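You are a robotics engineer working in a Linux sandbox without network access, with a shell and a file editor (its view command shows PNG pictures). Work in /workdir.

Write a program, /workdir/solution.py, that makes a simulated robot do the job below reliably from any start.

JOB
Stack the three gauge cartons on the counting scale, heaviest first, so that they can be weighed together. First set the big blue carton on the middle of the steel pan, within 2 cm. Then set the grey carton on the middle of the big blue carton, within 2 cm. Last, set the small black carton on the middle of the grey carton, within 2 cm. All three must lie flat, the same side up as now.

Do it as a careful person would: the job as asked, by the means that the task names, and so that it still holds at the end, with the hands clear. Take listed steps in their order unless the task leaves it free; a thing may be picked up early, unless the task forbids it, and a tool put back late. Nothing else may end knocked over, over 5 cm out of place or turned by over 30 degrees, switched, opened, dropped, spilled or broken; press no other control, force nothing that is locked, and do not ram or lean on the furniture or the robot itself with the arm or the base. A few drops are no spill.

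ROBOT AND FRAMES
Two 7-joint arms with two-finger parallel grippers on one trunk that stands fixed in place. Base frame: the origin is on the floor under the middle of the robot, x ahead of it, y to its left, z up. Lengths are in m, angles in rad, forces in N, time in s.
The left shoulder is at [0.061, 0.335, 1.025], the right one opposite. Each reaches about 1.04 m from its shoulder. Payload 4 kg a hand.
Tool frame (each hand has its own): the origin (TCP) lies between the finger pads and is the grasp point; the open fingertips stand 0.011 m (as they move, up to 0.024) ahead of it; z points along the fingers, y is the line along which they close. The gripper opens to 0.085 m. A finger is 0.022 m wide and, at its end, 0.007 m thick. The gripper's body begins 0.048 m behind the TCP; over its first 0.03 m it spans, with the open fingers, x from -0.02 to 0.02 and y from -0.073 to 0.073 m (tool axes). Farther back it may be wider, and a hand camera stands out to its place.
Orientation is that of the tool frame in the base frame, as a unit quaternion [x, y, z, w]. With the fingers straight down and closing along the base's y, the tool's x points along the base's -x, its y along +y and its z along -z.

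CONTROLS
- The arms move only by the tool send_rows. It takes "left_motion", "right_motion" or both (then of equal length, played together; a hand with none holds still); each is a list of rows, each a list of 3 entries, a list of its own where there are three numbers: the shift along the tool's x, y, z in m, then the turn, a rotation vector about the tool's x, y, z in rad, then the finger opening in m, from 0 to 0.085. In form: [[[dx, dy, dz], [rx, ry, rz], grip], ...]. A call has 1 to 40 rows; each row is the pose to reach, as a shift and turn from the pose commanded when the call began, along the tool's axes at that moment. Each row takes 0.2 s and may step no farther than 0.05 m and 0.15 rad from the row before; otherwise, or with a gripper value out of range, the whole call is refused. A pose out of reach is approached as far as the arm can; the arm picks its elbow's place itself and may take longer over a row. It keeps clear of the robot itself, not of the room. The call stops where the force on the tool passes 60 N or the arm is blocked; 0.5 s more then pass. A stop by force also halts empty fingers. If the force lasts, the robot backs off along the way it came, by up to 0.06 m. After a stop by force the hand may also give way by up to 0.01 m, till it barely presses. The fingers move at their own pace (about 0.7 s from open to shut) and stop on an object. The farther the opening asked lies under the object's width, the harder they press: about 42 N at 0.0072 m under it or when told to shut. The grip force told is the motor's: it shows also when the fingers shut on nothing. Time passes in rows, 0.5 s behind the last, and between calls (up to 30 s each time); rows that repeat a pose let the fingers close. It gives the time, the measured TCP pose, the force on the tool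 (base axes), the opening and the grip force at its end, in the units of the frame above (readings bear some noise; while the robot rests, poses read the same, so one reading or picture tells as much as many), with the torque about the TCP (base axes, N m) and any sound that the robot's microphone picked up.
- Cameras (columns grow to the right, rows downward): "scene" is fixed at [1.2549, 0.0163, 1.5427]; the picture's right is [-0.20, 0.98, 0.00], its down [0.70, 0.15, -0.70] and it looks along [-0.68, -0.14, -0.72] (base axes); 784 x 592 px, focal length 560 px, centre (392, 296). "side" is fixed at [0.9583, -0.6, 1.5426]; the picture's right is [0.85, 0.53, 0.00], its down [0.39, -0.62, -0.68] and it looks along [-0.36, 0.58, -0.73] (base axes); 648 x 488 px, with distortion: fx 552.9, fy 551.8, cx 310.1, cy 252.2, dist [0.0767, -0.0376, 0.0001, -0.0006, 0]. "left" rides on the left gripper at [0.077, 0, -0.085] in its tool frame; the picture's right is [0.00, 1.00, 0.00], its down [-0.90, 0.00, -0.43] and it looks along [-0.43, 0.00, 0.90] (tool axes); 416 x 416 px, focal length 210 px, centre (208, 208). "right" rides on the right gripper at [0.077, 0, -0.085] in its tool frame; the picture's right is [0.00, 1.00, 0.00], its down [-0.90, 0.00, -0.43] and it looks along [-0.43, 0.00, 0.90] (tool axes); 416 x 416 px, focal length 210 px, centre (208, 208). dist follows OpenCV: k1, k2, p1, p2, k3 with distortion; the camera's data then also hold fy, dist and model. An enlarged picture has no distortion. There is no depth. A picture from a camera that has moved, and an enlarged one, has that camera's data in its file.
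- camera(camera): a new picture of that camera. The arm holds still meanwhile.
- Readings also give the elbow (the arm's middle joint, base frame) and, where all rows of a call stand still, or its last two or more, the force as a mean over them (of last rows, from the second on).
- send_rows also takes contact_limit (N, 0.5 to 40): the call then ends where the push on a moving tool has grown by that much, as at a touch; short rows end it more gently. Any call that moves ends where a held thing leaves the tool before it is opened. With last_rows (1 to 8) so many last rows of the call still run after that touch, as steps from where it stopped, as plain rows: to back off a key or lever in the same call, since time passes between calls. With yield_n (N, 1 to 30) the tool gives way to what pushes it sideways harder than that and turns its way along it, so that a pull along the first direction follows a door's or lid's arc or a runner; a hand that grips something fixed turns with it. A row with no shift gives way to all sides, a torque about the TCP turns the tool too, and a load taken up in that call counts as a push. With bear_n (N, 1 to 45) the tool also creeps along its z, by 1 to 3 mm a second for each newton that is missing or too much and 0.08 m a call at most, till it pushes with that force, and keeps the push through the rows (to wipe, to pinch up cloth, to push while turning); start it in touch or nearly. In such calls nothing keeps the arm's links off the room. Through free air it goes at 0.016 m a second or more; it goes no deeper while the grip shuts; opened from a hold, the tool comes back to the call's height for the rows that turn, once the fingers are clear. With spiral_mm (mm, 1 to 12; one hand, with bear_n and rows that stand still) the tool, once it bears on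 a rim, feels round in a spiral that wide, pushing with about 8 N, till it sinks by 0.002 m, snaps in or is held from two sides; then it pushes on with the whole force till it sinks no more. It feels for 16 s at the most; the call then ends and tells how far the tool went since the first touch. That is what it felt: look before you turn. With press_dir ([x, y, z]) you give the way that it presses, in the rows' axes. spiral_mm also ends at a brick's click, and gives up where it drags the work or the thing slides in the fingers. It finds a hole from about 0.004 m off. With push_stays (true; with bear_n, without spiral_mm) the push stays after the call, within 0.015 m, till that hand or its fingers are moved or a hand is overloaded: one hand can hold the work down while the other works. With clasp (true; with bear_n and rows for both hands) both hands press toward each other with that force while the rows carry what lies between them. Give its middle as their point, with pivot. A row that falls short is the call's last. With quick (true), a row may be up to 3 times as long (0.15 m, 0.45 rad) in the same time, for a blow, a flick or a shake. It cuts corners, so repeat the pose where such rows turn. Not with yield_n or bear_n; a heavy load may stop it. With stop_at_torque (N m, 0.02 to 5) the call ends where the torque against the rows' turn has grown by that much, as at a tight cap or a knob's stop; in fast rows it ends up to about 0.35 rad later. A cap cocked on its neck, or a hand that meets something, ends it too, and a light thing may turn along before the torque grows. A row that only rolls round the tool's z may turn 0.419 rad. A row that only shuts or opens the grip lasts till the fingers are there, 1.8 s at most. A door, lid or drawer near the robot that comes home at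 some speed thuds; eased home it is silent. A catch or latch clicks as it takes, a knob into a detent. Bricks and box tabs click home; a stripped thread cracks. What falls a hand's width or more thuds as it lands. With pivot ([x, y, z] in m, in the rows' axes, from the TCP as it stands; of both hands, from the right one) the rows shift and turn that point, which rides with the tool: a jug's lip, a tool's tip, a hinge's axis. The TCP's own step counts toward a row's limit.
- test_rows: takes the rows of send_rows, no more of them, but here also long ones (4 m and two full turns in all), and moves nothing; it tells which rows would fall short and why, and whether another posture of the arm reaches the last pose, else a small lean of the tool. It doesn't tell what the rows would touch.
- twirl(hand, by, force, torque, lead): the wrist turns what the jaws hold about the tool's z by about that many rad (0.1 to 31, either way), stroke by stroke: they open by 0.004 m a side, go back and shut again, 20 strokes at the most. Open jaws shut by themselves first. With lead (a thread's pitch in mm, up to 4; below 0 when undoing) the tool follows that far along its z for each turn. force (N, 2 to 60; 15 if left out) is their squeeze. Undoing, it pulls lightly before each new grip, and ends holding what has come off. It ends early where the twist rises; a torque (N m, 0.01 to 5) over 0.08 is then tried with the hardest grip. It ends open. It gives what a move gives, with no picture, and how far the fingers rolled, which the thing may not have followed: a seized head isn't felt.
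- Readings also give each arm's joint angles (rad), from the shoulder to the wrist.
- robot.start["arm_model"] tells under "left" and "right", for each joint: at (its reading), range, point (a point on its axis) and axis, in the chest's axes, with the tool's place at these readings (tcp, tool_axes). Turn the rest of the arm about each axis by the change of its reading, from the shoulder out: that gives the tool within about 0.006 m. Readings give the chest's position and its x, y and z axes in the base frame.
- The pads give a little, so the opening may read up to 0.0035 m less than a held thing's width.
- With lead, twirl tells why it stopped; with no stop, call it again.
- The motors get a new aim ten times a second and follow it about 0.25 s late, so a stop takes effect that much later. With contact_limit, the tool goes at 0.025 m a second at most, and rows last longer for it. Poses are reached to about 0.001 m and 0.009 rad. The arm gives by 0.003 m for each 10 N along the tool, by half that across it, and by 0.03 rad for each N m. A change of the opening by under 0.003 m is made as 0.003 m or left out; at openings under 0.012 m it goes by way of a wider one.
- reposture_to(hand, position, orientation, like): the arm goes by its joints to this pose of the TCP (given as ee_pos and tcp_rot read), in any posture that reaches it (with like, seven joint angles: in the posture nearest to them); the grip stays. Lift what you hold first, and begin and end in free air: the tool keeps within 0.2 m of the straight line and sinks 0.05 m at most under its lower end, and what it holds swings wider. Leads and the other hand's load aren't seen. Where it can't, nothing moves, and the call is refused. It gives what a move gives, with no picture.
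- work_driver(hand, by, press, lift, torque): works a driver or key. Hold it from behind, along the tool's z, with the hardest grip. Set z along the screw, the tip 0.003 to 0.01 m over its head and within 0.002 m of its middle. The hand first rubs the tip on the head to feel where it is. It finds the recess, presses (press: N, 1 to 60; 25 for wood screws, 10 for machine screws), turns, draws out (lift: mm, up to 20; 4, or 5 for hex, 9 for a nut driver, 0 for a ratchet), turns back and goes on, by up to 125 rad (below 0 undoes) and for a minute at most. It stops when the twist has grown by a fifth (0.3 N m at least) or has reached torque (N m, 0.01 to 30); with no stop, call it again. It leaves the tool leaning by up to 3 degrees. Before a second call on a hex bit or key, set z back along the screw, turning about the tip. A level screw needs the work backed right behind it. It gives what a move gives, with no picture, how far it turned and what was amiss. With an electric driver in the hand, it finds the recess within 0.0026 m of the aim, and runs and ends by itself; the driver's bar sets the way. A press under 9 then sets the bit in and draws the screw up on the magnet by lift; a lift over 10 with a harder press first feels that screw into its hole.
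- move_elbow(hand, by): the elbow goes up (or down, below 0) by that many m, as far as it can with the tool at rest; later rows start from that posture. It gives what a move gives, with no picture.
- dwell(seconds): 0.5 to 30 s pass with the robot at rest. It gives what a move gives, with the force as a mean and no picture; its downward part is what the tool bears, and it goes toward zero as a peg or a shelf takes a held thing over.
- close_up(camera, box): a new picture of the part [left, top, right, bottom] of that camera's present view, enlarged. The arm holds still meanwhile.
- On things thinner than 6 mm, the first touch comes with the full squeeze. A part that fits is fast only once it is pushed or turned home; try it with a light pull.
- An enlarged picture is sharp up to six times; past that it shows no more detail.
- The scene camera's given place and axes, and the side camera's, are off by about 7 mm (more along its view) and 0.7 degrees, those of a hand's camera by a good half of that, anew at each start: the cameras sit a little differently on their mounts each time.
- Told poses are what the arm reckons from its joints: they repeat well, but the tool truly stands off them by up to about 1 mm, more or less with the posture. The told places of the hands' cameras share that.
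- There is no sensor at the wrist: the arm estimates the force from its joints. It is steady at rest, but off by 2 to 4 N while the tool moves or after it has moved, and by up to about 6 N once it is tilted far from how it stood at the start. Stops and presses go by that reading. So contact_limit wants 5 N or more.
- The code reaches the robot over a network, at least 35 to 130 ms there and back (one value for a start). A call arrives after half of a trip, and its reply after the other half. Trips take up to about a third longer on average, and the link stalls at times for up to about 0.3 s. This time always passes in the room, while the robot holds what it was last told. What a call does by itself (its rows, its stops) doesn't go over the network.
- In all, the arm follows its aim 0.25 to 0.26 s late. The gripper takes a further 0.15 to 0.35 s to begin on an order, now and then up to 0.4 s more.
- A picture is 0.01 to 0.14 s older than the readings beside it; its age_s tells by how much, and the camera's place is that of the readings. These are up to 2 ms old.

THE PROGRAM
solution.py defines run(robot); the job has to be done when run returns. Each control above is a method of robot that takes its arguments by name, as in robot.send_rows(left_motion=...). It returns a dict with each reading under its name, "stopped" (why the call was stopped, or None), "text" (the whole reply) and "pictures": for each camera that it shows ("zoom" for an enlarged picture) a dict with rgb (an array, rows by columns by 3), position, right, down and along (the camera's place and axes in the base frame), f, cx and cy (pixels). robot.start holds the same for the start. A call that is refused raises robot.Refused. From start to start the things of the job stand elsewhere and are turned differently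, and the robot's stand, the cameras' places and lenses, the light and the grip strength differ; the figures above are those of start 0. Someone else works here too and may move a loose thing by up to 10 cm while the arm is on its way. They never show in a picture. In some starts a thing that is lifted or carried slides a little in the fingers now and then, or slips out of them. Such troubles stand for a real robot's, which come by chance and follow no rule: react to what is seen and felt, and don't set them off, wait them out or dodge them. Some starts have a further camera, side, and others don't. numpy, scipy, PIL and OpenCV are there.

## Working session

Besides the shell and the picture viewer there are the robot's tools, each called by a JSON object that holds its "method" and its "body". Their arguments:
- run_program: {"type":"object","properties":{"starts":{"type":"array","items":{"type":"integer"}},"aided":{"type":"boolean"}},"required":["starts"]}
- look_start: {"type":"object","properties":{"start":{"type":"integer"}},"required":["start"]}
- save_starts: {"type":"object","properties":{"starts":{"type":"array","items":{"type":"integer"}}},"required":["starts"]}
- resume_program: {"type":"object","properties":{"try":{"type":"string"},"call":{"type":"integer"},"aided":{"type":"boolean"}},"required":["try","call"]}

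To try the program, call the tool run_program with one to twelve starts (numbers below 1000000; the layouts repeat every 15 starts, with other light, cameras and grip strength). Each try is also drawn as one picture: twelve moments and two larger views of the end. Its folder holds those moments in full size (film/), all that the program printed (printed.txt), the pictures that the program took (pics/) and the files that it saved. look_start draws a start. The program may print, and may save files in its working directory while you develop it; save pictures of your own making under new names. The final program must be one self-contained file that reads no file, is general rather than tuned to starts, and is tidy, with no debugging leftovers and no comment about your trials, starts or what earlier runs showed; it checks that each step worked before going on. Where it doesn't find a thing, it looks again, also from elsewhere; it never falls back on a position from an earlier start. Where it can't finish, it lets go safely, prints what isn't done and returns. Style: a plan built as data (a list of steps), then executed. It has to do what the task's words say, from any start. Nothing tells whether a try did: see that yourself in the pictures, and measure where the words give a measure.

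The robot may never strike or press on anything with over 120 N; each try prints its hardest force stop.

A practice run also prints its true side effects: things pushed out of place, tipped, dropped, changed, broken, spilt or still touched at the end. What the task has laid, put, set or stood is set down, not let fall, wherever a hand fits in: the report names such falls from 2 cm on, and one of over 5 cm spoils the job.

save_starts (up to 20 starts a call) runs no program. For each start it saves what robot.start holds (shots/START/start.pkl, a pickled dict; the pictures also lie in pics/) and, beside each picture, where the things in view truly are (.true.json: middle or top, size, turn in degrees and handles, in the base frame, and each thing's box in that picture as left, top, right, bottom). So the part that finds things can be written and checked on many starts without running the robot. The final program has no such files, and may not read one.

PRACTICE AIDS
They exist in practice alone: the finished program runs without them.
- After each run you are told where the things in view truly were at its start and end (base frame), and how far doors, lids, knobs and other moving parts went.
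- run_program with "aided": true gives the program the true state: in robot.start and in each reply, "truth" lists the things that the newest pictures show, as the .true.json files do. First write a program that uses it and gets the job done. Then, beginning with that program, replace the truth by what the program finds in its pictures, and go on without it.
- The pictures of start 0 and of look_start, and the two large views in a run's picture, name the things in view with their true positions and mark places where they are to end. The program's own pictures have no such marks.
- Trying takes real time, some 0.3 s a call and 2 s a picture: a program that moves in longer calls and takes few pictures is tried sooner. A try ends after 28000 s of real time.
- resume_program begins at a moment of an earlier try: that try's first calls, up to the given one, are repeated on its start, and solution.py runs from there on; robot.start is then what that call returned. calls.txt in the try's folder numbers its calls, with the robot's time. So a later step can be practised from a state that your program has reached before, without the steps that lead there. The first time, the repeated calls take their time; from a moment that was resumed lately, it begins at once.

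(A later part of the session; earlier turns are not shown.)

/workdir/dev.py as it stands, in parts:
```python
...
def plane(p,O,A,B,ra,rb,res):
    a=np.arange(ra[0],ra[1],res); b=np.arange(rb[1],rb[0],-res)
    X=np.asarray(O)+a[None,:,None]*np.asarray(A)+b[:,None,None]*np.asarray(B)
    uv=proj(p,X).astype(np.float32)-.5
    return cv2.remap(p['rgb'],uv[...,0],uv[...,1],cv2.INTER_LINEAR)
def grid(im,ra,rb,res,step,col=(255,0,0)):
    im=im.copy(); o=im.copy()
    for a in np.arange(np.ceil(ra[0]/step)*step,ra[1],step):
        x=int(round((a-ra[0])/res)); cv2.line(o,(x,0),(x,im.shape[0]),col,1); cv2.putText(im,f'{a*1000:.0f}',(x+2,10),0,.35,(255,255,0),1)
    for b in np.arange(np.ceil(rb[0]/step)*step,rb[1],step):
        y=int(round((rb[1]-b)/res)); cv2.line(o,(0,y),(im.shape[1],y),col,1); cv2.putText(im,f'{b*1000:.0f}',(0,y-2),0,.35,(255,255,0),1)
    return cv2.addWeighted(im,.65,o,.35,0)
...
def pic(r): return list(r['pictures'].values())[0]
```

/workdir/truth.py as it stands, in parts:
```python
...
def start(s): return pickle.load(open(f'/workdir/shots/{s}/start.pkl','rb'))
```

View /workdir/pics/a.png

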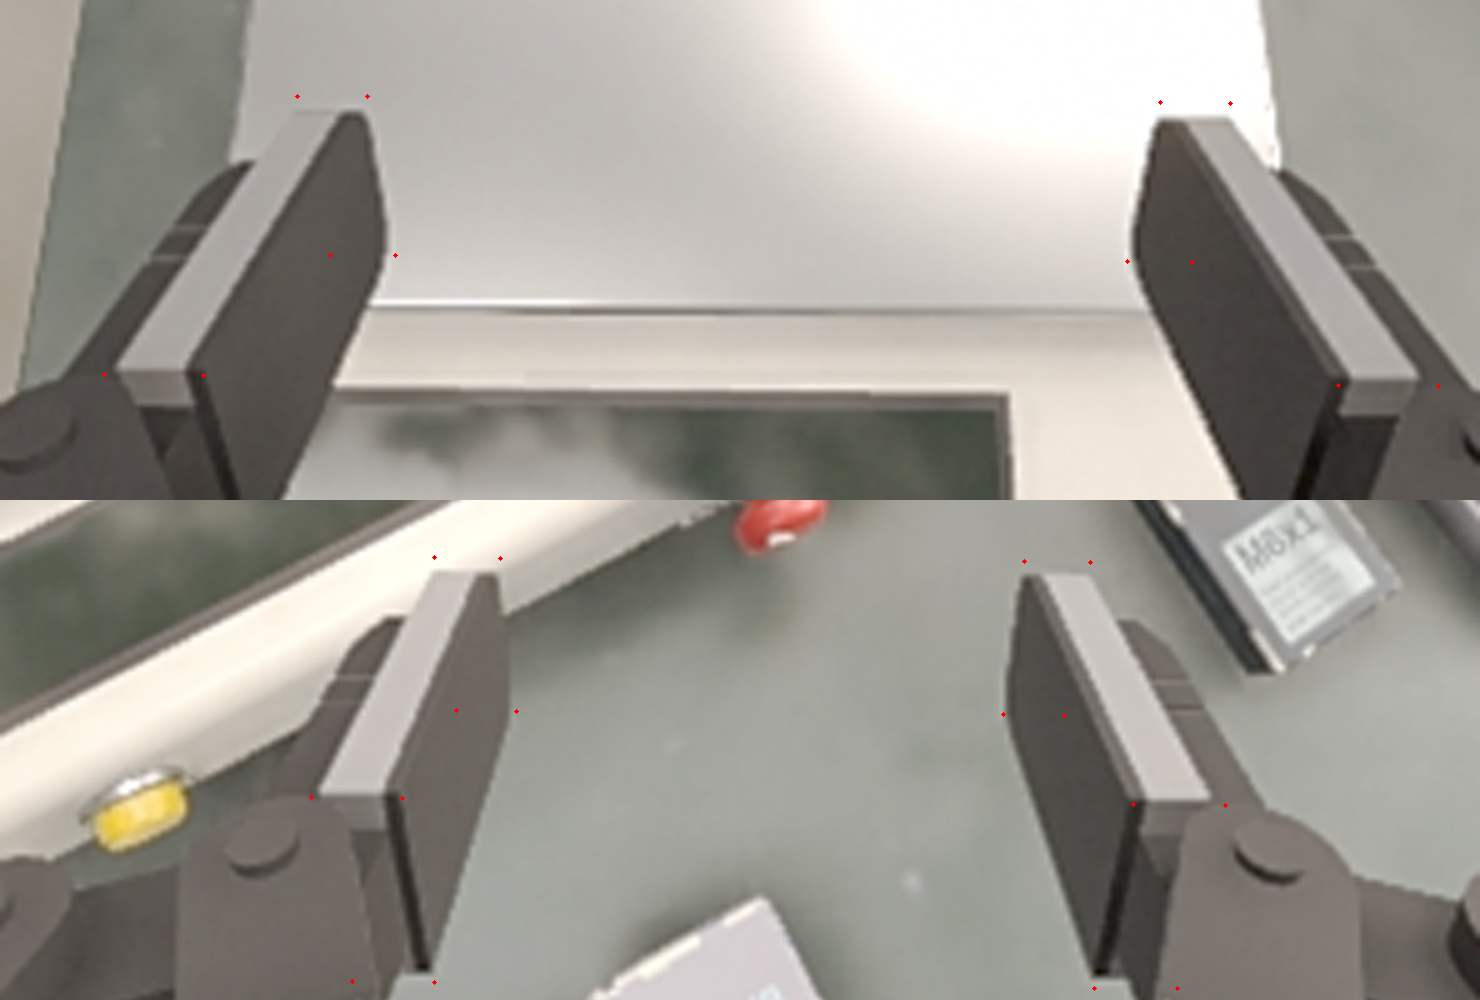

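```bash
cd /workdir; cat > solution.py <<'E'
import numpy as np, pickle
from scipy.spatial.transform import Rotation as Rot
def toolR(head,tilt):
    d=np.array([np.cos(head),np.sin(head),0]); up=np.array([0,0,1.])
    z=np.sin(tilt)*d-np.cos(tilt)*up; x=np.cos(tilt)*d+np.sin(tilt)*up
    return np.column_stack([x,np.cross(z,x),z])
def run(robot):
    log=[]
    try: go_on(robot,log)
    finally: pickle.dump(log,open('log.pkl','wb'))
def go_on(robot,log):
    st={'r':robot.start}; T={}; H='right'
    def upd(r):
        for t in r.get('truth',[]):
            if t['name']=='gauge carton':
                h=min(t['size']); T['blue' if h>.04 else 'grey' if h>.026 else 'black']=t
            if t['name']=='counting scale pan': T['pan']=t
    upd(robot.start)
    def pose(h=H): return np.array(st['r'][h+'_ee_pos']),Rot.from_quat(st['r'][h+'_tcp_rot']).as_matrix()
    def rows(h,p,R,g,step=.03,turn=.1):
        p0,R0=pose(h); d=R0.T@(p-p0); rv=Rot.from_matrix(R0.T@R).as_rotvec()
        n=int(min(40,max(1,np.ceil(np.linalg.norm(d)/step),np.ceil(np.linalg.norm(rv)/turn))))
        return [[list(d*i/n),list(rv*i/n),g] for i in range(1,n+1)]
    def go(tag,p,R,g=.085,h=H,step=.03,**k):
        r=robot.send_rows(**{h+'_motion':rows(h,np.array(p),R,g,step)},**k); st['r']=r
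        q,Q=pose(h); print(tag,r['t'],'err',np.round(q-p,4),round(float(np.linalg.norm(Rot.from_matrix(Q.T@R).as_rotvec())),3),r['stopped'],'w',r[h+'_width'],r[h+'_grasp_force'],r[h+'_force'],[k for k in r if 'sound' in k or 'heard' in k])
        if r['stopped'] and 'down' not in tag: print(r['text'])
        return r
    def snap(tag,c=H):
        r=robot.camera(camera=c); upd(r); log.append(dict(tag=tag,camera=c,pic=r['pictures'][c],truth=r['truth'],reading={k:v for k,v in st['r'].items() if k not in('pictures','truth')}))
    go('park',[.3,.45,1.15],pose('left')[1],h='left')
    C=np.array(T['pan']['top']); z=C[2]; up=np.array([0,0,1.])
    ph=np.arctan2(C[1]+.335,C[0]-.06)
    for i,(n,w,h,depth,tilt,sq) in enumerate((('blue',.069,.044,.003,52,.003),('grey',.048,.033,.006,52,.003),('black',.046,.017,-.004,55,.003))):
        tilt=np.radians(tilt)
        for attempt in range(3):
            t=T[n]; head=np.radians(t['yaw']+90); D=np.array([np.cos(head),np.sin(head),0]); c=np.array(t['centre'])+(.004*D if n=='blue' else 0); c[2]=t['foot_top_z'][0]+h
            R=toolR(head,np.radians(38)); P=c+.1*up-.04*D
            if i==0 and attempt==0: st['r']=robot.reposture_to(hand=H,position=list(P+.1*up),orientation=list(Rot.from_matrix(R).as_quat()))
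            else: go('over',[P[0],P[1],1.05],R)
            go('look',P,R); snap('look '+n); snap('fixed','scene')
            if 'side' in robot.start['pictures']: snap('fixed','side')
            if np.linalg.norm(np.array(T[n]['centre'])-t['centre'])>.003: print('MOVED',t,T[n]); continue
            R=toolR(head,tilt); g=w+.012
            go('pre',c+.05*up,R,g); snap('pre '+n)
            if np.linalg.norm(np.array(T[n]['centre'])-t['centre'])>.003: print('MOVED pre',t,T[n]); continue
            r=go('down',c-depth*up,R,g,step=.005,contact_limit=8); snap('at '+n)
            if np.linalg.norm(np.array(T[n]['centre'])-t['centre'])>.003: print('MOVED at',t,T[n]); go('up',c+.08*up,R,g); continue
            g=w-sq; go('close',c-depth*up,R,g); snap('closed '+n)
            lift=z+h+.025
            r=go('lift',[c[0],c[1],lift],R,g,step=.02); snap('lifted '+n); print('   ',T[n])
            if r['stopped']: snap('fixed','scene'); go('open',*pose(),.085); continue
            R2=toolR(ph,tilt); D2=np.array([np.cos(ph),np.sin(ph),0])
            r=go('carry',np.array([C[0],C[1],lift])-.17*D2,R2,g); snap('before '+n); print('   ',T[n])
            if r['stopped']: snap('fixed','scene'); go('open',*pose(),.085); continue
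            r=go('carry',[C[0],C[1],lift],R2,g); snap('hover '+n); print('   ',T[n])
            if r['stopped']: snap('fixed','scene'); go('open',*pose(),.085); continue
            r=go('setdown',[C[0],C[1],z+h-depth-.008],R2,g,step=.0015,contact_limit=6); snap('set '+n); print('   ',T[n],r['stopped'])
            p,_=pose(); go('open',p,R2,w+.014); go('up',p+.06*up-.03*D2,R2,w+.014); go('up',p+.08*up-.08*D2,toolR(ph,np.radians(45)),.085); snap('placed '+n); snap('fixed','scene'); print('   ',T[n])
            z=T[n]['foot_top_z'][1]-.001; break
E
```

```text
(no output)
```

{"method": "run_program", "body": {"starts": [0,2,6,8], "aided": true}}

```text
start 0: the program ran to its end; ended at 80 s after 73 calls; force stops 0; side effects: none; picture: runs/004_start0/film.png
truly, at the start (base frame, m): gauge carton middle [0.525, -0.097, 0.822], turned -45.0 degrees; counting scale pan top [0.849, 0.029, 0.888], turned -45.0 degrees; gauge carton middle [0.632, -0.181, 0.817], turned -45.0 degrees; gauge carton middle [0.701, -0.372, 0.809], turned -45.0 degrees; counting scale tare button middle [0.639, -0.054, 0.847], slid to -0.0 (shut 0.0, open 0.003); counting scale one piece button middle [0.688, -0.104, 0.847], slid to -0.0 (shut 0.0, open 0.003)
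truly, at the end (base frame, m): gauge carton middle [0.844, 0.029, 0.909], turned -65.0 degrees; counting scale pan top [0.849, 0.029, 0.887], turned -45.0 degrees; gauge carton middle [0.847, 0.029, 0.949], turned -65.0 degrees; gauge carton middle [0.701, -0.372, 0.809], turned -45.0 degrees; scale pan middle [0.849, 0.029, 0.882], slid to 0.0011 (shut -0.002, open 0.006); counting scale one piece button middle [0.688, -0.104, 0.847], slid to -0.0 (shut 0.0, open 0.003); counting scale tare button middle [0.639, -0.054, 0.847], slid to -0.0 (shut 0.0, open 0.003); counting scale power switch middle [0.753, -0.18, 0.845], turned to 0.0 degrees (shut 0.0, open 70.0); large hex nut middle [0.885, -0.258, 0.812], turned -63.0 degrees; large hex nut middle [0.838, -0.309, 0.812], turned -70.0 degrees; large hex nut middle [0.922, -0.292, 0.812], turned -43.0 degrees; grey counting tray middle [0.898, -0.318, 0.81], turned -43.0 degrees; large hex nut middle [0.874, -0.343, 0.812], turned -62.0 degrees; large hex nut middle [0.959, -0.326, 0.812], turned -59.0 degrees
truly, parts that move: counting scale tare button slides from 0 (shut) to 3 (open) mm: -0 at the start, -0 to -0 on the way, -0 at the end; counting scale one piece button slides from 0 (shut) to 3 (open) mm: -0 at the start, -0 to -0 on the way, -0 at the end; counting scale power switch turns from 0 (shut) to 70 (open) degrees: 0 at the start, 0 to 0 on the way, 0 at the end; scale pan slides from -2 (shut) to 6 (open) mm: -0 at the start, -0 to 1.4 on the way, 1.1 at the end; first sorting bench top drawer slides from 0 (shut) to 380 (open) mm: 0 at the start, 0 to 0 on the way, 0 at the end; first sorting bench middle drawer slides from 0 (shut) to 380 (open) mm: 0 at the start, 0 to 0 on the way, 0 at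 the end
ow lies on the row's line, as far along as the tool got
open 56.0 err [-0.0006 -0.0003 -0.0005] 0.004 None w 0.062 0.0 [-1.4, 1.6, -0.2] []
up 57.1 err [ 0.0001 -0.0001 -0.0003] 0.006 None w 0.062 0.1 [-1.9, 0.2, 0.6] []
up 58.1 err [ 0.0003  0.     -0.0001] 0.01 None w 0.0853 0.1 [-1.9, 2.2, -1.7] []
    {'name': 'gauge carton', 'centre': [0.848, 0.029, 0.949], 'size': [0.05, 0.12, 0.034], 'yaw': -65.0, 'tilt': 0, 'foot_top_z': [0.932, 0.966]}
over 61.4 err [ 0.0262  0.0992 -0.0017] 0.097 None w 0.0853 0.0 [-1.7, 2.7, 0.3] []
look 62.1 err [0.026  0.0965 0.1282] 0.1 None w 0.0853 0.1 [-1.2, 2.8, -0.4] []
pre 63.6 err [-0.0024  0.0659  0.1722] 0.281 None w 0.058 0.1 [-1.1, 2.6, 0.3] []
down 64.9 err [-0.0022  0.0613  0.2065] 0.274 None w 0.058 0.0 [-1.5, 2.5, 0.7] []
close 66.2 err [-0.0029  0.0589  0.2002] 0.266 None w 0.0433 0.1 [-2.5, 0.0, 1.5] []
lift 67.0 err [-0.0025  0.0576  0.0134] 0.265 None w 0.0433 0.0 [-2.9, 0.6, 1.2] []
    {'name': 'gauge carton', 'centre': [0.701, -0.372, 0.809], 'size': [0.049, 0.09, 0.018], 'yaw': -45.0, 'tilt': 0, 'foot_top_z': [0.8, 0.818]}
carry 69.7 err [0.0004 0.0001 0.0023] 0.009 None w 0.0433 0.1 [-0.8, 2.0, -0.1] []
    {'name': 'gauge carton', 'centre': [0.701, -0.372, 0.809], 'size': [0.049, 0.09, 0.018], 'yaw': -45.0, 'tilt': 0, 'foot_top_z': [0.8, 0.818]}
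carry 71.6 err [-0.0005 -0.0002  0.0005] 0.003 None w 0.0433 0.1 [-3.2, 0.2, -0.6] []
    {'name': 'gauge carton', 'centre': [0.701, -0.372, 0.809], 'size': [0.049, 0.09, 0.018], 'yaw': -45.0, 'tilt': 0, 'foot_top_z': [0.8, 0.818]}
setdown 76.1 err [0.     0.     0.0096] 0.005 stopped in row 19 (right hand): the force on the tool changed by as much as was asked; the commanded pose now lies on the row's line, as far along as the tool got w 0.0433 0.0 [-2.8, 2.6, 1.6] []
    {'name': 'gauge carton', 'centre': [0.701, -0.372, 0.809], 'size': [0.049, 0.09, 0.018], 'yaw': -45.0, 'tilt': 0, 'foot_top_z': [0.8, 0.818]} stopped in row 19 (right hand): the force on the tool changed by as much as was asked; the commanded pose now lies on the row's line, as far along as the tool got
open 77.5 err [ 0.      0.0003 -0.0012] 0.008 None w 0.0601 0.0 [-2.3, 1.8, -0.7] []
up 78.8 err [-0.0002 -0.0001  0.0007] 0.007 None w 0.0601 0.1 [-3.5, 1.4, 0.9] []
up 80.2 err [-0.0004  0.0003 -0.0005] 0.003 None w 0.0853 0.0 [-1.8, 0.8, 0.2] []
    {'name': 'gauge carton', 'centre': [0.701, -0.372, 0.809], 'size': [0.049, 0.09, 0.018], 'yaw': -45.0, 'tilt': 0, 'foot_top_z': [0.8, 0.818]}

start 2: the program ran to its end; ended at 101 s after 80 calls; force stops 0; side effects: gauge box tipped; picture: runs/004_start2/film.png
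truly, at the start (base frame, m): gauge carton middle [0.448, -0.098, 0.822], turned -45.0 degrees; counting scale pan top [0.778, 0.099, 0.888], turned -45.0 degrees; gauge carton middle [0.532, -0.156, 0.817], turned -45.0 degrees; gauge carton middle [0.73, -0.24, 0.809], turned -45.0 degrees; counting scale tare button middle [0.568, 0.016, 0.847], slid to -0.0 (shut 0.0, open 0.003); counting scale one piece button middle [0.617, -0.033, 0.847], slid to -0.0 (shut 0.0, open 0.003); scale pan middle [0.778, 0.099, 0.883], slid to -0.0 (shut -0.002, open 0.006); counting scale power switch middle [0.682, -0.11, 0.845], turned to 0.0 degrees (shut 0.0, open 70.0)
truly, at the end (base frame, m): gauge carton middle [0.775, 0.097, 0.91], turned -59.0 degrees; counting scale pan top [0.778, 0.099, 0.887], turned -45.0 degrees; gauge carton middle [0.901, 0.212, 0.858], turned -53.0 degrees; gauge carton middle [0.773, 0.095, 0.941], turned -60.0 degrees; scale pan middle [0.778, 0.099, 0.882], slid to 0.0009 (shut -0.002, open 0.006); counting scale one piece button middle [0.617, -0.033, 0.847], slid to -0.0 (shut 0.0, open 0.003); counting scale tare button middle [0.568, 0.016, 0.847], slid to -0.0 (shut 0.0, open 0.003); counting scale power switch middle [0.682, -0.11, 0.845], turned to 0.0 degrees (shut 0.0, open 70.0); large hex nut middle [0.822, -0.266, 0.812], turned -63.0 degrees; first sorting bench top drawer middle [0.665, -0.141, 0.665], slid to 0.0 (shut 0.0, open 0.38)
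truly, parts that move: counting scale tare button slides from 0 (shut) to 3 (open) mm: -0 at the start, -0 to -0 on the way, -0 at the end; counting scale one piece button slides from 0 (shut) to 3 (open) mm: -0 at the start, -0 to -0 on the way, -0 at the end; scale pan slides from -2 (shut) to 6 (open) mm: -0 at the start, -0 to 1.2 on the way, 0.9 at the end; counting scale power switch turns from 0 (shut) to 70 (open) degrees: 0 at the start, 0 to 0 on the way, 0 at the end; first sorting bench top drawer slides from 0 (shut) to 380 (open) mm: 0 at the start, 0 to 0 on the way, 0 at the end; first sorting bench middle drawer slides from 0 (shut) to 380 (open) mm: 0 at the start, 0 to 0 on the way, 0 at the end
 0.0496 15.0 [-0.6, -1.3, 0.6] []
    {'name': 'gauge carton', 'centre': [0.778, 0.099, 0.949], 'size': [0.05, 0.12, 0.034], 'yaw': -59.0, 'tilt': 0, 'foot_top_z': [0.932, 0.966]} stopped in row 24 (right hand): the force on the tool changed by as much as was asked; the commanded pose now lies on the row's line, as far along as the tool got
open 71.3 err [ 0.0001 -0.0011 -0.0005] 0.002 None w 0.0624 0.1 [-0.2, -0.8, 0.0] []
up 72.6 err [-0.0001 -0.0003 -0.0002] 0.008 None w 0.0624 0.0 [-2.1, 0.5, -2.0] []
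up 74.2 err [-0.     -0.0001 -0.0001] 0.003 None w 0.0852 0.0 [-1.9, 0.7, -0.2] []
    {'name': 'gauge carton', 'centre': [0.778, 0.099, 0.949], 'size': [0.05, 0.12, 0.034], 'yaw': -59.0, 'tilt': 0, 'foot_top_z': [0.932, 0.966]}
over 77.7 err [ 0.0005  0.0248 -0.0016] 0.026 None w 0.0852 0.1 [-1.5, 0.6, 0.0] []
look 78.8 err [-0.0006  0.0188  0.0962] 0.018 None w 0.0852 0.1 [-1.2, 1.0, -0.6] []
pre 80.7 err [-0.0102 -0.0028  0.0484] 0.097 None w 0.0583 0.2 [-3.4, 1.8, -1.1] []
down 84.4 err [-0.0024 -0.0022  0.0232] 0.025 None w 0.0583 0.1 [-2.0, -0.1, -0.8] []
close 85.9 err [-0.0006 -0.0004  0.0096] 0.008 None w 0.0484 14.9 [-1.4, 1.3, 1.5] []
lift 87.0 err [-0.001  -0.0002 -0.1541] 0.009 None w 0.0484 14.8 [-1.1, 0.6, -1.5] []
    {'name': 'gauge carton', 'centre': [0.73, -0.24, 0.831], 'size': [0.049, 0.09, 0.018], 'yaw': -45.0, 'tilt': 0, 'foot_top_z': [0.822, 0.84]}
carry 90.0 err [ 0.0009 -0.0004 -0.0005] 0.007 None w 0.0488 14.9 [-2.0, -0.6, -2.6] []
    {'name': 'gauge carton', 'centre': [0.63, 0.009, 0.989], 'size': [0.049, 0.09, 0.018], 'yaw': -58.0, 'tilt': 24, 'foot_top_z': [0.962, 1.015]}
carry 91.9 err [-0.0002  0.0018  0.0004] 0.009 None w 0.0484 14.9 [-2.9, 0.4, -0.7] []
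    {'name': 'gauge carton', 'centre': [0.775, 0.099, 0.989], 'size': [0.049, 0.09, 0.018], 'yaw': -58.0, 'tilt': 24, 'foot_top_z': [0.963, 1.016]}
setdown 96.6 err [ 0.0002 -0.0005  0.0006] 0.005 None w 0.0484 15.1 [-1.4, -0.1, -0.1] []
    {'name': 'gauge carton', 'centre': [0.775, 0.097, 0.961], 'size': [0.049, 0.09, 0.018], 'yaw': -58.0, 'tilt': 24, 'foot_top_z': [0.934, 0.987]} None
open 98.0 err [ 0.0002 -0.0004 -0.0001] 0.005 None w 0.06 0.0 [-2.2, 0.6, 0.0] []
up 99.2 err [-0.0009  0.0001 -0.0007] 0.005 None w 0.06 0.1 [0.4, 0.4, 0.1] []
up 100.7 err [-0.0001  0.0001  0.0001] 0.006 None w 0.0852 0.0 [-1.4, 0.1, -0.6] []
    {'name': 'gauge carton', 'centre': [0.773, 0.095, 0.941], 'size': [0.049, 0.09, 0.018], 'yaw': -60.0, 'tilt': 0, 'foot_top_z': [0.932, 0.95]}

start 6: the program ran to its end; ended at 88 s after 73 calls; force stops 0; side effects: none; picture: runs/004_start6/film.png
truly, at the start (base frame, m): gauge carton middle [0.505, -0.027, 0.822], turned -45.0 degrees; counting scale pan top [0.849, 0.099, 0.888], turned -45.0 degrees; gauge carton middle [0.646, -0.114, 0.817], turned -45.0 degrees; gauge carton middle [0.677, -0.197, 0.809], turned -45.0 degrees; counting scale tare button middle [0.639, 0.016, 0.847], slid to -0.0 (shut 0.0, open 0.003)
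truly, at the end (base frame, m): gauge carton middle [0.846, 0.097, 0.909], turned -61.0 degrees; counting scale pan top [0.849, 0.099, 0.887], turned -45.0 degrees; gauge carton middle [0.849, 0.099, 0.949], turned -61.0 degrees; gauge carton middle [0.85, 0.099, 0.975], turned -60.0 degrees; scale pan middle [0.849, 0.099, 0.882], slid to 0.0012 (shut -0.002, open 0.006); counting scale one piece button middle [0.688, -0.033, 0.847], slid to -0.0 (shut 0.0, open 0.003); counting scale tare button middle [0.639, 0.016, 0.847], slid to -0.0 (shut 0.0, open 0.003); counting scale power switch middle [0.753, -0.11, 0.845], turned to 0.0 degrees (shut 0.0, open 70.0); large hex nut middle [0.866, -0.239, 0.812], turned -63.0 degrees; large hex nut middle [0.818, -0.291, 0.812], turned -70.0 degrees; large hex nut middle [0.903, -0.274, 0.812], turned -43.0 degrees
truly, parts that move: counting scale tare button slides from 0 (shut) to 3 (open) mm: -0 at the start, -0 to -0 on the way, -0 at the end; counting scale one piece button slides from 0 (shut) to 3 (open) mm: -0 at the start, -0 to -0 on the way, -0 at the end; counting scale power switch turns from 0 (shut) to 70 (open) degrees: 0 at the start, 0 to 0 on the way, 0 at the end; scale pan slides from -2 (shut) to 6 (open) mm: -0 at the start, -0 to 1.5 on the way, 1.2 at the end; first sorting bench top drawer slides from 0 (shut) to 380 (open) mm: 0 at the start, 0 to 0 on the way, 0 at the end; first sorting bench middle drawer slides from 0 (shut) to 380 (open) mm: 0 at the start, 0 to 0 on the way, 0 at the end
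as far along as the tool got
open 58.8 err [-0.0002 -0.0001 -0.0012] 0.004 None w 0.0624 0.0 [-0.7, -0.7, -0.5] []
up 60.1 err [0.0005 0.0005 0.0006] 0.008 None w 0.0624 0.2 [-1.8, 0.1, -0.9] []
up 61.8 err [ 0.0003  0.001  -0.0014] 0.003 None w 0.0852 0.0 [-2.1, 0.7, -0.6] []
    {'name': 'gauge carton', 'centre': [0.849, 0.099, 0.949], 'size': [0.05, 0.12, 0.034], 'yaw': -61.0, 'tilt': 0, 'foot_top_z': [0.932, 0.966]}
over 64.8 err [-0.0002 -0.0009  0.0008] 0.003 None w 0.0852 0.0 [-0.8, 1.0, -1.7] []
look 66.3 err [ 0.0005  0.0006 -0.0004] 0.004 None w 0.0852 0.1 [-0.1, 0.5, -0.6] []
pre 67.7 err [-0.0006 -0.0004 -0.    ] 0.006 None w 0.0583 0.1 [-1.1, 0.5, -1.3] []
down 70.3 err [ 0.0009 -0.0002  0.0001] 0.005 None w 0.0583 0.0 [-1.2, 1.0, -1.8] []
close 71.6 err [-0.0007  0.      0.0006] 0.004 None w 0.0484 25.0 [-0.4, 1.2, -0.7] []
lift 74.2 err [ 0.0006  0.     -0.0007] 0.007 None w 0.0484 24.1 [-0.9, 1.6, -4.1] []
    {'name': 'gauge carton', 'centre': [0.678, -0.196, 0.994], 'size': [0.049, 0.09, 0.018], 'yaw': -44.0, 'tilt': 0, 'foot_top_z': [0.985, 1.003]}
carry 77.2 err [ 0.0016 -0.0005 -0.0007] 0.005 None w 0.0484 23.9 [-1.2, -1.1, -1.9] []
    {'name': 'gauge carton', 'centre': [0.703, 0.017, 0.994], 'size': [0.049, 0.09, 0.018], 'yaw': -61.0, 'tilt': 0, 'foot_top_z': [0.985, 1.003]}
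carry 79.0 err [ 0.0001 -0.0009 -0.0004] 0.004 None w 0.0484 24.4 [0.2, 0.7, -1.9] []
    {'name': 'gauge carton', 'centre': [0.85, 0.098, 0.994], 'size': [0.049, 0.09, 0.018], 'yaw': -61.0, 'tilt': 0, 'foot_top_z': [0.985, 1.003]}
setdown 83.4 err [ 0.     -0.0003  0.0092] 0.003 stopped in row 19 (right hand): the force on the tool changed by as much as was asked; the commanded pose now lies on the row's line, as far along as the tool got w 0.0484 24.2 [1.0, 0.0, 1.1] []
    {'name': 'gauge carton', 'centre': [0.85, 0.099, 0.975], 'size': [0.049, 0.09, 0.018], 'yaw': -61.0, 'tilt': 0, 'foot_top_z': [0.966, 0.984]} stopped in row 19 (right hand): the force on the tool changed by as much as was asked; the commanded pose now lies on the row's line, as far along as the tool got
open 85.5 err [-0.0001  0.0011 -0.0006] 0.009 None w 0.0607 0.1 [-0.9, 0.2, -1.7] []
up 86.6 err [ 0.0002 -0.0009 -0.0008] 0.005 None w 0.0607 0.1 [-0.5, -0.3, -1.5] []
up 88.2 err [0.0001 0.0009 0.0012] 0.005 None w 0.0852 0.1 [-0.8, 0.2, -0.4] []
    {'name': 'gauge carton', 'centre': [0.85, 0.099, 0.975], 'size': [0.049, 0.09, 0.018], 'yaw': -60.0, 'tilt': 0, 'foot_top_z': [0.966, 0.984]}

start 8: the program ran to its end; ended at 88 s after 73 calls; force stops 0; side effects: none; picture: runs/004_start8/film.png
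truly, at the start (base frame, m): gauge carton middle [0.516, -0.157, 0.822], turned -45.0 degrees; counting scale pan top [0.849, 0.029, 0.888], turned -45.0 degrees; gauge carton middle [0.596, -0.214, 0.817], turned -45.0 degrees; gauge carton middle [0.677, -0.28, 0.809], turned -45.0 degrees; counting scale tare button middle [0.639, -0.054, 0.847], slid to -0.0 (shut 0.0, open 0.003); counting scale one piece button middle [0.688, -0.104, 0.847], slid to -0.0 (shut 0.0, open 0.003); scale pan middle [0.849, 0.029, 0.883], slid to -0.0 (shut -0.002, open 0.006); counting scale power switch middle [0.753, -0.18, 0.845], turned to 0.0 degrees (shut 0.0, open 70.0); large hex nut middle [0.781, -0.324, 0.812], turned -70.0 degrees
truly, at the end (base frame, m): gauge carton middle [0.846, 0.029, 0.909], turned -65.0 degrees; counting scale pan top [0.849, 0.029, 0.887], turned -45.0 degrees; gauge carton middle [0.849, 0.028, 0.949], turned -65.0 degrees; gauge carton middle [0.677, -0.28, 0.809], turned -45.0 degrees; scale pan middle [0.849, 0.029, 0.882], slid to 0.0011 (shut -0.002, open 0.006); counting scale one piece button middle [0.688, -0.104, 0.847], slid to -0.0 (shut 0.0, open 0.003); counting scale tare button middle [0.639, -0.054, 0.847], slid to -0.0 (shut 0.0, open 0.003); counting scale power switch middle [0.753, -0.18, 0.845], turned to 0.0 degrees (shut 0.0, open 70.0); large hex nut middle [0.829, -0.272, 0.812], turned -63.0 degrees; large hex nut middle [0.865, -0.306, 0.812], turned -43.0 degrees; large hex nut middle [0.781, -0.324, 0.812], turned -70.0 degrees; grey counting tray middle [0.842, -0.332, 0.81], turned -43.0 degrees; large hex nut middle [0.818, -0.358, 0.812], turned -62.0 degrees; large hex nut middle [0.902, -0.34, 0.812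], turned -59.0 degrees
truly, parts that move: counting scale tare button slides from 0 (shut) to 3 (open) mm: -0 at the start, -0 to -0 on the way, -0 at the end; counting scale one piece button slides from 0 (shut) to 3 (open) mm: -0 at the start, -0 to -0 on the way, -0 at the end; scale pan slides from -2 (shut) to 6 (open) mm: -0 at the start, -0 to 1.5 on the way, 1.1 at the end; counting scale power switch turns from 0 (shut) to 70 (open) degrees: 0 at the start, 0 to 0 on the way, 0 at the end; first sorting bench top drawer slides from 0 (shut) to 380 (open) mm: 0 at the start, 0 to 0 on the way, 0 at the end; first sorting bench middle drawer slides from 0 (shut) to 380 (open) mm: 0 at the start, 0 to 0 on the way, 0 at the end
 on the row's line, as far along as the tool got
open 60.9 err [-0.0006  0.0012 -0.0013] 0.004 None w 0.0627 0.0 [0.1, 1.8, -0.8] []
up 62.1 err [-0.0002 -0.     -0.0007] 0.009 None w 0.0624 0.1 [1.9, 0.0, 0.5] []
up 63.1 err [ 0.0006 -0.0002  0.0005] 0.005 None w 0.0851 0.1 [0.4, -2.0, -0.5] []
    {'name': 'gauge carton', 'centre': [0.849, 0.029, 0.949], 'size': [0.05, 0.12, 0.034], 'yaw': -65.0, 'tilt': 0, 'foot_top_z': [0.932, 0.966]}
over 66.8 err [0.0057 0.0111 0.0003] 0.013 None w 0.0851 0.0 [-0.4, -0.2, -0.5] []
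look 68.2 err [0.0019 0.0046 0.0535] 0.006 None w 0.0851 0.1 [-0.6, -0.7, 0.4] []
pre 70.1 err [-0.0198 -0.0174  0.0772] 0.223 None w 0.0582 0.1 [-0.2, -0.2, -0.7] []
down 72.2 err [-0.0159 -0.0133  0.0947] 0.174 None w 0.0582 0.1 [0.6, -0.1, -0.6] []
close 73.6 err [-0.0131 -0.0106  0.0757] 0.136 None w 0.0432 0.1 [-0.8, -1.0, -1.2] []
lift 74.7 err [-0.0094 -0.0076 -0.0838] 0.106 None w 0.0432 0.1 [-1.4, 0.3, -0.2] []
    {'name': 'gauge carton', 'centre': [0.677, -0.28, 0.809], 'size': [0.049, 0.09, 0.018], 'yaw': -45.0, 'tilt': 0, 'foot_top_z': [0.8, 0.818]}
carry 77.2 err [-0.0009 -0.0001  0.0009] 0.005 None w 0.0432 0.1 [0.7, -1.1, -1.6] []
    {'name': 'gauge carton', 'centre': [0.677, -0.28, 0.809], 'size': [0.049, 0.09, 0.018], 'yaw': -45.0, 'tilt': 0, 'foot_top_z': [0.8, 0.818]}
carry 79.1 err [0.0001 0.0004 0.0006] 0.005 None w 0.0432 0.0 [1.4, -1.1, -1.5] []
    {'name': 'gauge carton', 'centre': [0.677, -0.28, 0.809], 'size': [0.049, 0.09, 0.018], 'yaw': -45.0, 'tilt': 0, 'foot_top_z': [0.8, 0.818]}
setdown 83.6 err [-0.0003 -0.0001  0.0105] 0.016 stopped in row 19 (right hand): the force on the tool changed by as much as was asked; the commanded pose now lies on the row's line, as far along as the tool got w 0.0435 0.4 [0.7, -0.6, 1.6] []
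    {'name': 'gauge carton', 'centre': [0.677, -0.28, 0.809], 'size': [0.049, 0.09, 0.018], 'yaw': -45.0, 'tilt': 0, 'foot_top_z': [0.8, 0.818]} stopped in row 19 (right hand): the force on the tool changed by as much as was asked; the commanded pose now lies on the row's line, as far along as the tool got
open 85.2 err [ 0.0001 -0.0004 -0.0017] 0.01 None w 0.0605 0.0 [0.2, 0.2, -0.9] []
up 86.4 err [-0.0003  0.0004  0.0009] 0.005 None w 0.0605 0.1 [1.2, -1.2, -0.2] []
up 87.9 err [-0.0003  0.0009 -0.0005] 0.001 None w 0.0851 0.1 [0.3, -0.3, 0.1] []
    {'name': 'gauge carton', 'centre': [0.677, -0.28, 0.809], 'size': [0.049, 0.09, 0.018], 'yaw': -45.0, 'tilt': 0, 'foot_top_z': [0.8, 0.818]}
```

```bash
cd /workdir; cat > t4.py <<'E'
import pickle,sys,numpy as np
for run in ('004_start2','004_start0'):
  L=pickle.load(open(f'runs/{run}/log.pkl','rb'))
  for e in L:
    if e['tag']=='fixed': continue
    r=e['reading']; print(e['tag'],r['t'],r['right_joint angles'],r['right_width'],r['right_grasp_force'],r['right_force'][2],r['right_ee_pos'][2])
E
python3 t4.py | awk 'NR<=27 || NR>=44' | cut -c1-130; grep -n "MOVED\|^stopped\|short" runs/004_start*/printed.txt | cut -c1-250 | head; grep -h "^setdown" runs/004_start*/printed.txt | cut -c1-70
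```

```text
look blue 11.9 [0.752, 0.129, 0.506, 2.398, -1.506, 0.372, 1.902] 0.0852 0.0 0.6 0.9441
pre blue 17.8 [-0.492, 0.86, -1.155, 2.529, -0.379, -0.757, 1.054] 0.0811 0.0 -1.1 0.8954
look blue 21.4 [-0.248, 0.337, -0.712, 2.197, -0.459, 0.075, 0.864] 0.0852 0.1 -1.3 0.9428
pre blue 23.1 [-0.323, 0.73, -0.876, 2.344, -0.124, -0.546, 0.754] 0.0811 0.0 -1.3 0.8946
at blue 26.0 [-0.253, 0.897, -0.789, 2.365, -0.061, -0.723, 0.792] 0.0816 1.5 5.1 0.8431
closed blue 27.4 [-0.255, 0.909, -0.789, 2.368, -0.058, -0.735, 0.784] 0.0701 12.5 6.0 0.8403
lifted blue 29.4 [-0.424, 0.541, -0.979, 2.285, -0.157, -0.323, 0.67] 0.0696 12.2 -6.7 0.9558
before blue 31.8 [0.262, 0.581, -0.389, 1.876, -0.691, -0.262, 0.813] 0.0696 12.0 -5.9 0.957
hover blue 33.7 [0.674, 0.866, 0.276, 1.223, -0.855, 0.225, 0.71] 0.0696 11.8 -3.7 0.9565
set blue 39.5 [0.602, 0.894, 0.14, 1.258, -0.86, 0.12, 0.785] 0.0696 11.6 -1.7 0.9274
placed blue 44.0 [0.778, 0.665, 0.436, 1.388, -0.73, 0.408, 0.576] 0.0835 0.1 0.4 1.0074
look grey 48.6 [0.134, 0.288, 0.122, 2.213, -1.33, 0.485, 1.936] 0.0835 0.0 0.8 0.9322
pre grey 50.7 [0.182, 0.574, 0.232, 2.34, -2.133, 0.857, 2.796] 0.0604 0.1 -1.5 0.8831
at grey 53.8 [0.199, 0.761, 0.258, 2.358, -2.267, 1.009, 2.962] 0.0604 0.0 -0.4 0.8272
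closed grey 55.3 [0.201, 0.757, 0.258, 2.36, -2.267, 1.007, 2.962] 0.0496 14.6 1.3 0.828
lifted grey 57.8 [0.164, 0.267, 0.195, 2.244, -1.728, 0.654, 2.295] 0.0496 14.3 -4.5 0.9883
before grey 60.9 [0.681, 0.483, 0.215, 1.857, -2.314, 0.147, 2.278] 0.0496 14.7 -5.4 0.9889
hover grey 63.5 [0.354, 0.857, -0.387, 1.176, -2.283, -0.309, 2.494] 0.0496 14.7 -4.1 0.9898
set grey 69.1 [0.382, 0.883, -0.319, 1.21, -2.234, -0.237, 2.414] 0.0496 15.0 0.6 0.9595
placed grey 74.2 [0.22, 0.693, -0.588, 1.297, -2.377, -0.531, 2.608] 0.0852 0.0 -0.2 1.0394
look black 78.8 [-0.599, 1.464, -2.157, 1.424, -1.539, -1.497, 3.061] 0.0852 0.1 -0.6 1.0132
pre black 80.7 [-0.775, 1.573, -1.827, 1.623, -1.511, -0.967, 3.053] 0.0583 0.2 -1.1 0.9154
at black 84.4 [-0.827, 1.555, -1.518, 1.656, -1.501, -0.583, 3.042] 0.0583 0.1 -0.8 0.8442
closed black 85.9 [-0.824, 1.517, -1.414, 1.648, -1.553, -0.457, 3.067] 0.0484 14.9 1.5 0.8306
lifted black 87.0 [-0.827, 1.518, -1.487, 1.649, -1.564, -0.532, 3.075] 0.0484 14.8 -1.5 0.8529
before black 90.0 [-0.234, 1.192, -1.655, 1.85, -1.047, -1.168, 1.84] 0.0488 14.9 -2.6 1.0065
hover black 91.9 [0.031, 1.299, -1.581, 1.203, -1.129, -0.969, 2.25] 0.0484 14.9 -0.7 1.0074
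before grey 47.5 [-0.271, 0.948, -1.278, 1.723, -1.227, -0.789, 1.775] 0.0496 23.6 -3.5 0.989
hover grey 49.3 [0.023, 1.178, -1.227, 1.014, -1.478, -0.763, 2.342] 0.0496 23.0 -2.2 0.9883
set grey 54.6 [0.021, 1.201, -1.189, 1.045, -1.431, -0.723, 2.281] 0.0496 23.2 0.1 0.9609
placed grey 58.1 [-0.072, 1.021, -1.314, 1.155, -1.67, -0.944, 2.389] 0.0853 0.1 -1.7 1.0408
look black 62.1 [-0.644, 1.475, -2.293, 1.408, -1.491, -1.609, 3.063] 0.0853 0.1 -0.4 1.0452
pre black 63.6 [-0.653, 1.489, -2.29, 1.417, -1.491, -1.6, 3.065] 0.058 0.1 0.3 1.0392
at black 64.9 [-0.681, 1.506, -2.264, 1.449, -1.496, -1.562, 3.058] 0.058 0.0 0.7 1.0275
closed black 66.2 [-0.693, 1.522, -2.258, 1.468, -1.487, -1.548, 3.058] 0.0433 0.1 1.5 1.0212
lifted black 67.0 [-0.705, 1.515, -2.239, 1.47, -1.503, -1.529, 3.06] 0.0433 0.0 1.2 1.0204
before black 69.7 [-0.227, 1.494, -1.977, 1.749, -0.887, -1.463, 2.128] 0.0433 0.1 -0.1 1.0093
hover black 71.6 [0.026, 1.485, -1.943, 1.056, -0.888, -1.15, 2.482] 0.0433 0.1 -0.6 1.0075
set black 76.1 [0.012, 1.51, -1.911, 1.08, -0.874, -1.122, 2.449] 0.0433 0.0 1.6 0.9876
placed black 80.2 [-0.009, 1.323, -1.993, 1.101, -1.122, -1.429, 2.51] 0.0853 0.0 0.2 1.0671
runs/004_start2/printed.txt:4:MOVED pre {'name': 'gauge carton', 'centre': [0.448, -0.098, 0.822], 'size': [0.07, 0.13, 0.045], 'yaw': -45.0, 'tilt': 0, 'foot_top_z': [0.8, 0.845]} {'name': 'gauge carton', 'centre': [0.505, -0.073, 0.822], 'size': [0
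setdown 28.7 err [-0.0009  0.0006  0.014 ] 0.005 stopped in row 20 (ri
setdown 54.6 err [0.     0.0004 0.0109] 0.007 stopped in row 23 (right
setdown 76.1 err [0.     0.     0.0096] 0.005 stopped in row 19 (right
setdown 39.5 err [ 0.0004 -0.0008  0.0064] 0.004 stopped in row 24 (ri
setdown 69.1 err [0.0001 0.0003 0.0095] 0.003 stopped in row 24 (right
setdown 96.6 err [ 0.0002 -0.0005  0.0006] 0.005 None w 0.0484 15.1 [-
setdown 30.4 err [ 0.0009 -0.0002  0.0071] 0.003 stopped in row 26 (ri
setdown 57.5 err [-0.0006 -0.0003  0.0101] 0.004 stopped in row 25 (ri
setdown 83.4 err [ 0.     -0.0003  0.0092] 0.003 stopped in row 19 (ri
setdown 30.2 err [-0.0001  0.0004  0.0083] 0.002 stopped in row 24 (ri
setdown 58.7 err [ 0.0001 -0.0011  0.0115] 0.004 stopped in row 25 (ri
setdown 83.6 err [-0.0003 -0.0001  0.0105] 0.016 stopped in row 19 (ri
```

```bash
cd /workdir; cat > t5.py <<'E'
from dev import *
C,x=pickle.load(open('cal3.pkl','rb'))
a=np.radians(-45); U=np.array([np.cos(a),np.sin(a),0]); W=np.array([-np.sin(a),np.cos(a),0]); Z=np.array([0,0,1.])
O=np.array([.778,.099,0])
L2=pickle.load(open('runs/002_start2/log.pkl','rb'))
def corr(p):
    q=dict(p); M=np.array([p['right'],p['down'],p['along']]); q['position']=p['position']+x[:3]@M
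    q['right'],q['down'],q['along']=Rot.from_rotvec(x[3:]).as_matrix().T@M; return q
ims=[]
ra,rb=(.05,.37),(-.4,.16); ims.append(grid(plane(corr(pic(L2[6])),O+.801*Z,U,W,ra,rb,.0008),ra,rb,.0008,.02))
ra,rb=(-.22,.14),(.78,.9); A=grid(plane(C['s3'],O+.133*U,W,Z,ra,rb,.0005),ra,rb,.0005,.02)
ra,rb=(-.18,.18),(.78,.9); B=grid(plane(C['s4'],O-.2*W,U,Z,ra,rb,.0005),ra,rb,.0005,.02)
ra,rb=(-.18,.18),(-.27,-.16); D=grid(plane(corr(pic(L2[2])),O+.845*Z,U,W,ra,rb,.0005),ra,rb,.0005,.02)
ims.append(np.vstack([A[:,:720],B[:,:720],D[:,:720]]))
h=min(i.shape[0] for i in ims); Image.fromarray(np.hstack([i[:h] for i in ims])).save('pics/a.png')
E
python3 t5.py && echo ok; grep -h -o "{'name': 'grey counting tray[^}]*}" runs/*/printed.txt | head -1; python3 -c "
import pickle
L=pickle.load(open('/workdir/runs/004_start0/log.pkl','rb'))
print({t['name']:t.get('size') for e in L for t in e['truth']})"
```

```text
ok
{'gauge carton': [0.049, 0.09, 0.018], 'counting scale pan': [0.22, 0.2], 'counting scale tare button': None, 'counting scale one piece button': None, 'counting scale power switch': None, 'first sorting bench top drawer': None, 'scale pan': None, 'large hex nut': [0.03, 0.035, 0.017], 'grey counting tray': [0.17, 0.17, 0.02], 'first sorting bench middle drawer': None, 'felt dauber': [0.034, 0.034, 0.082]}
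```

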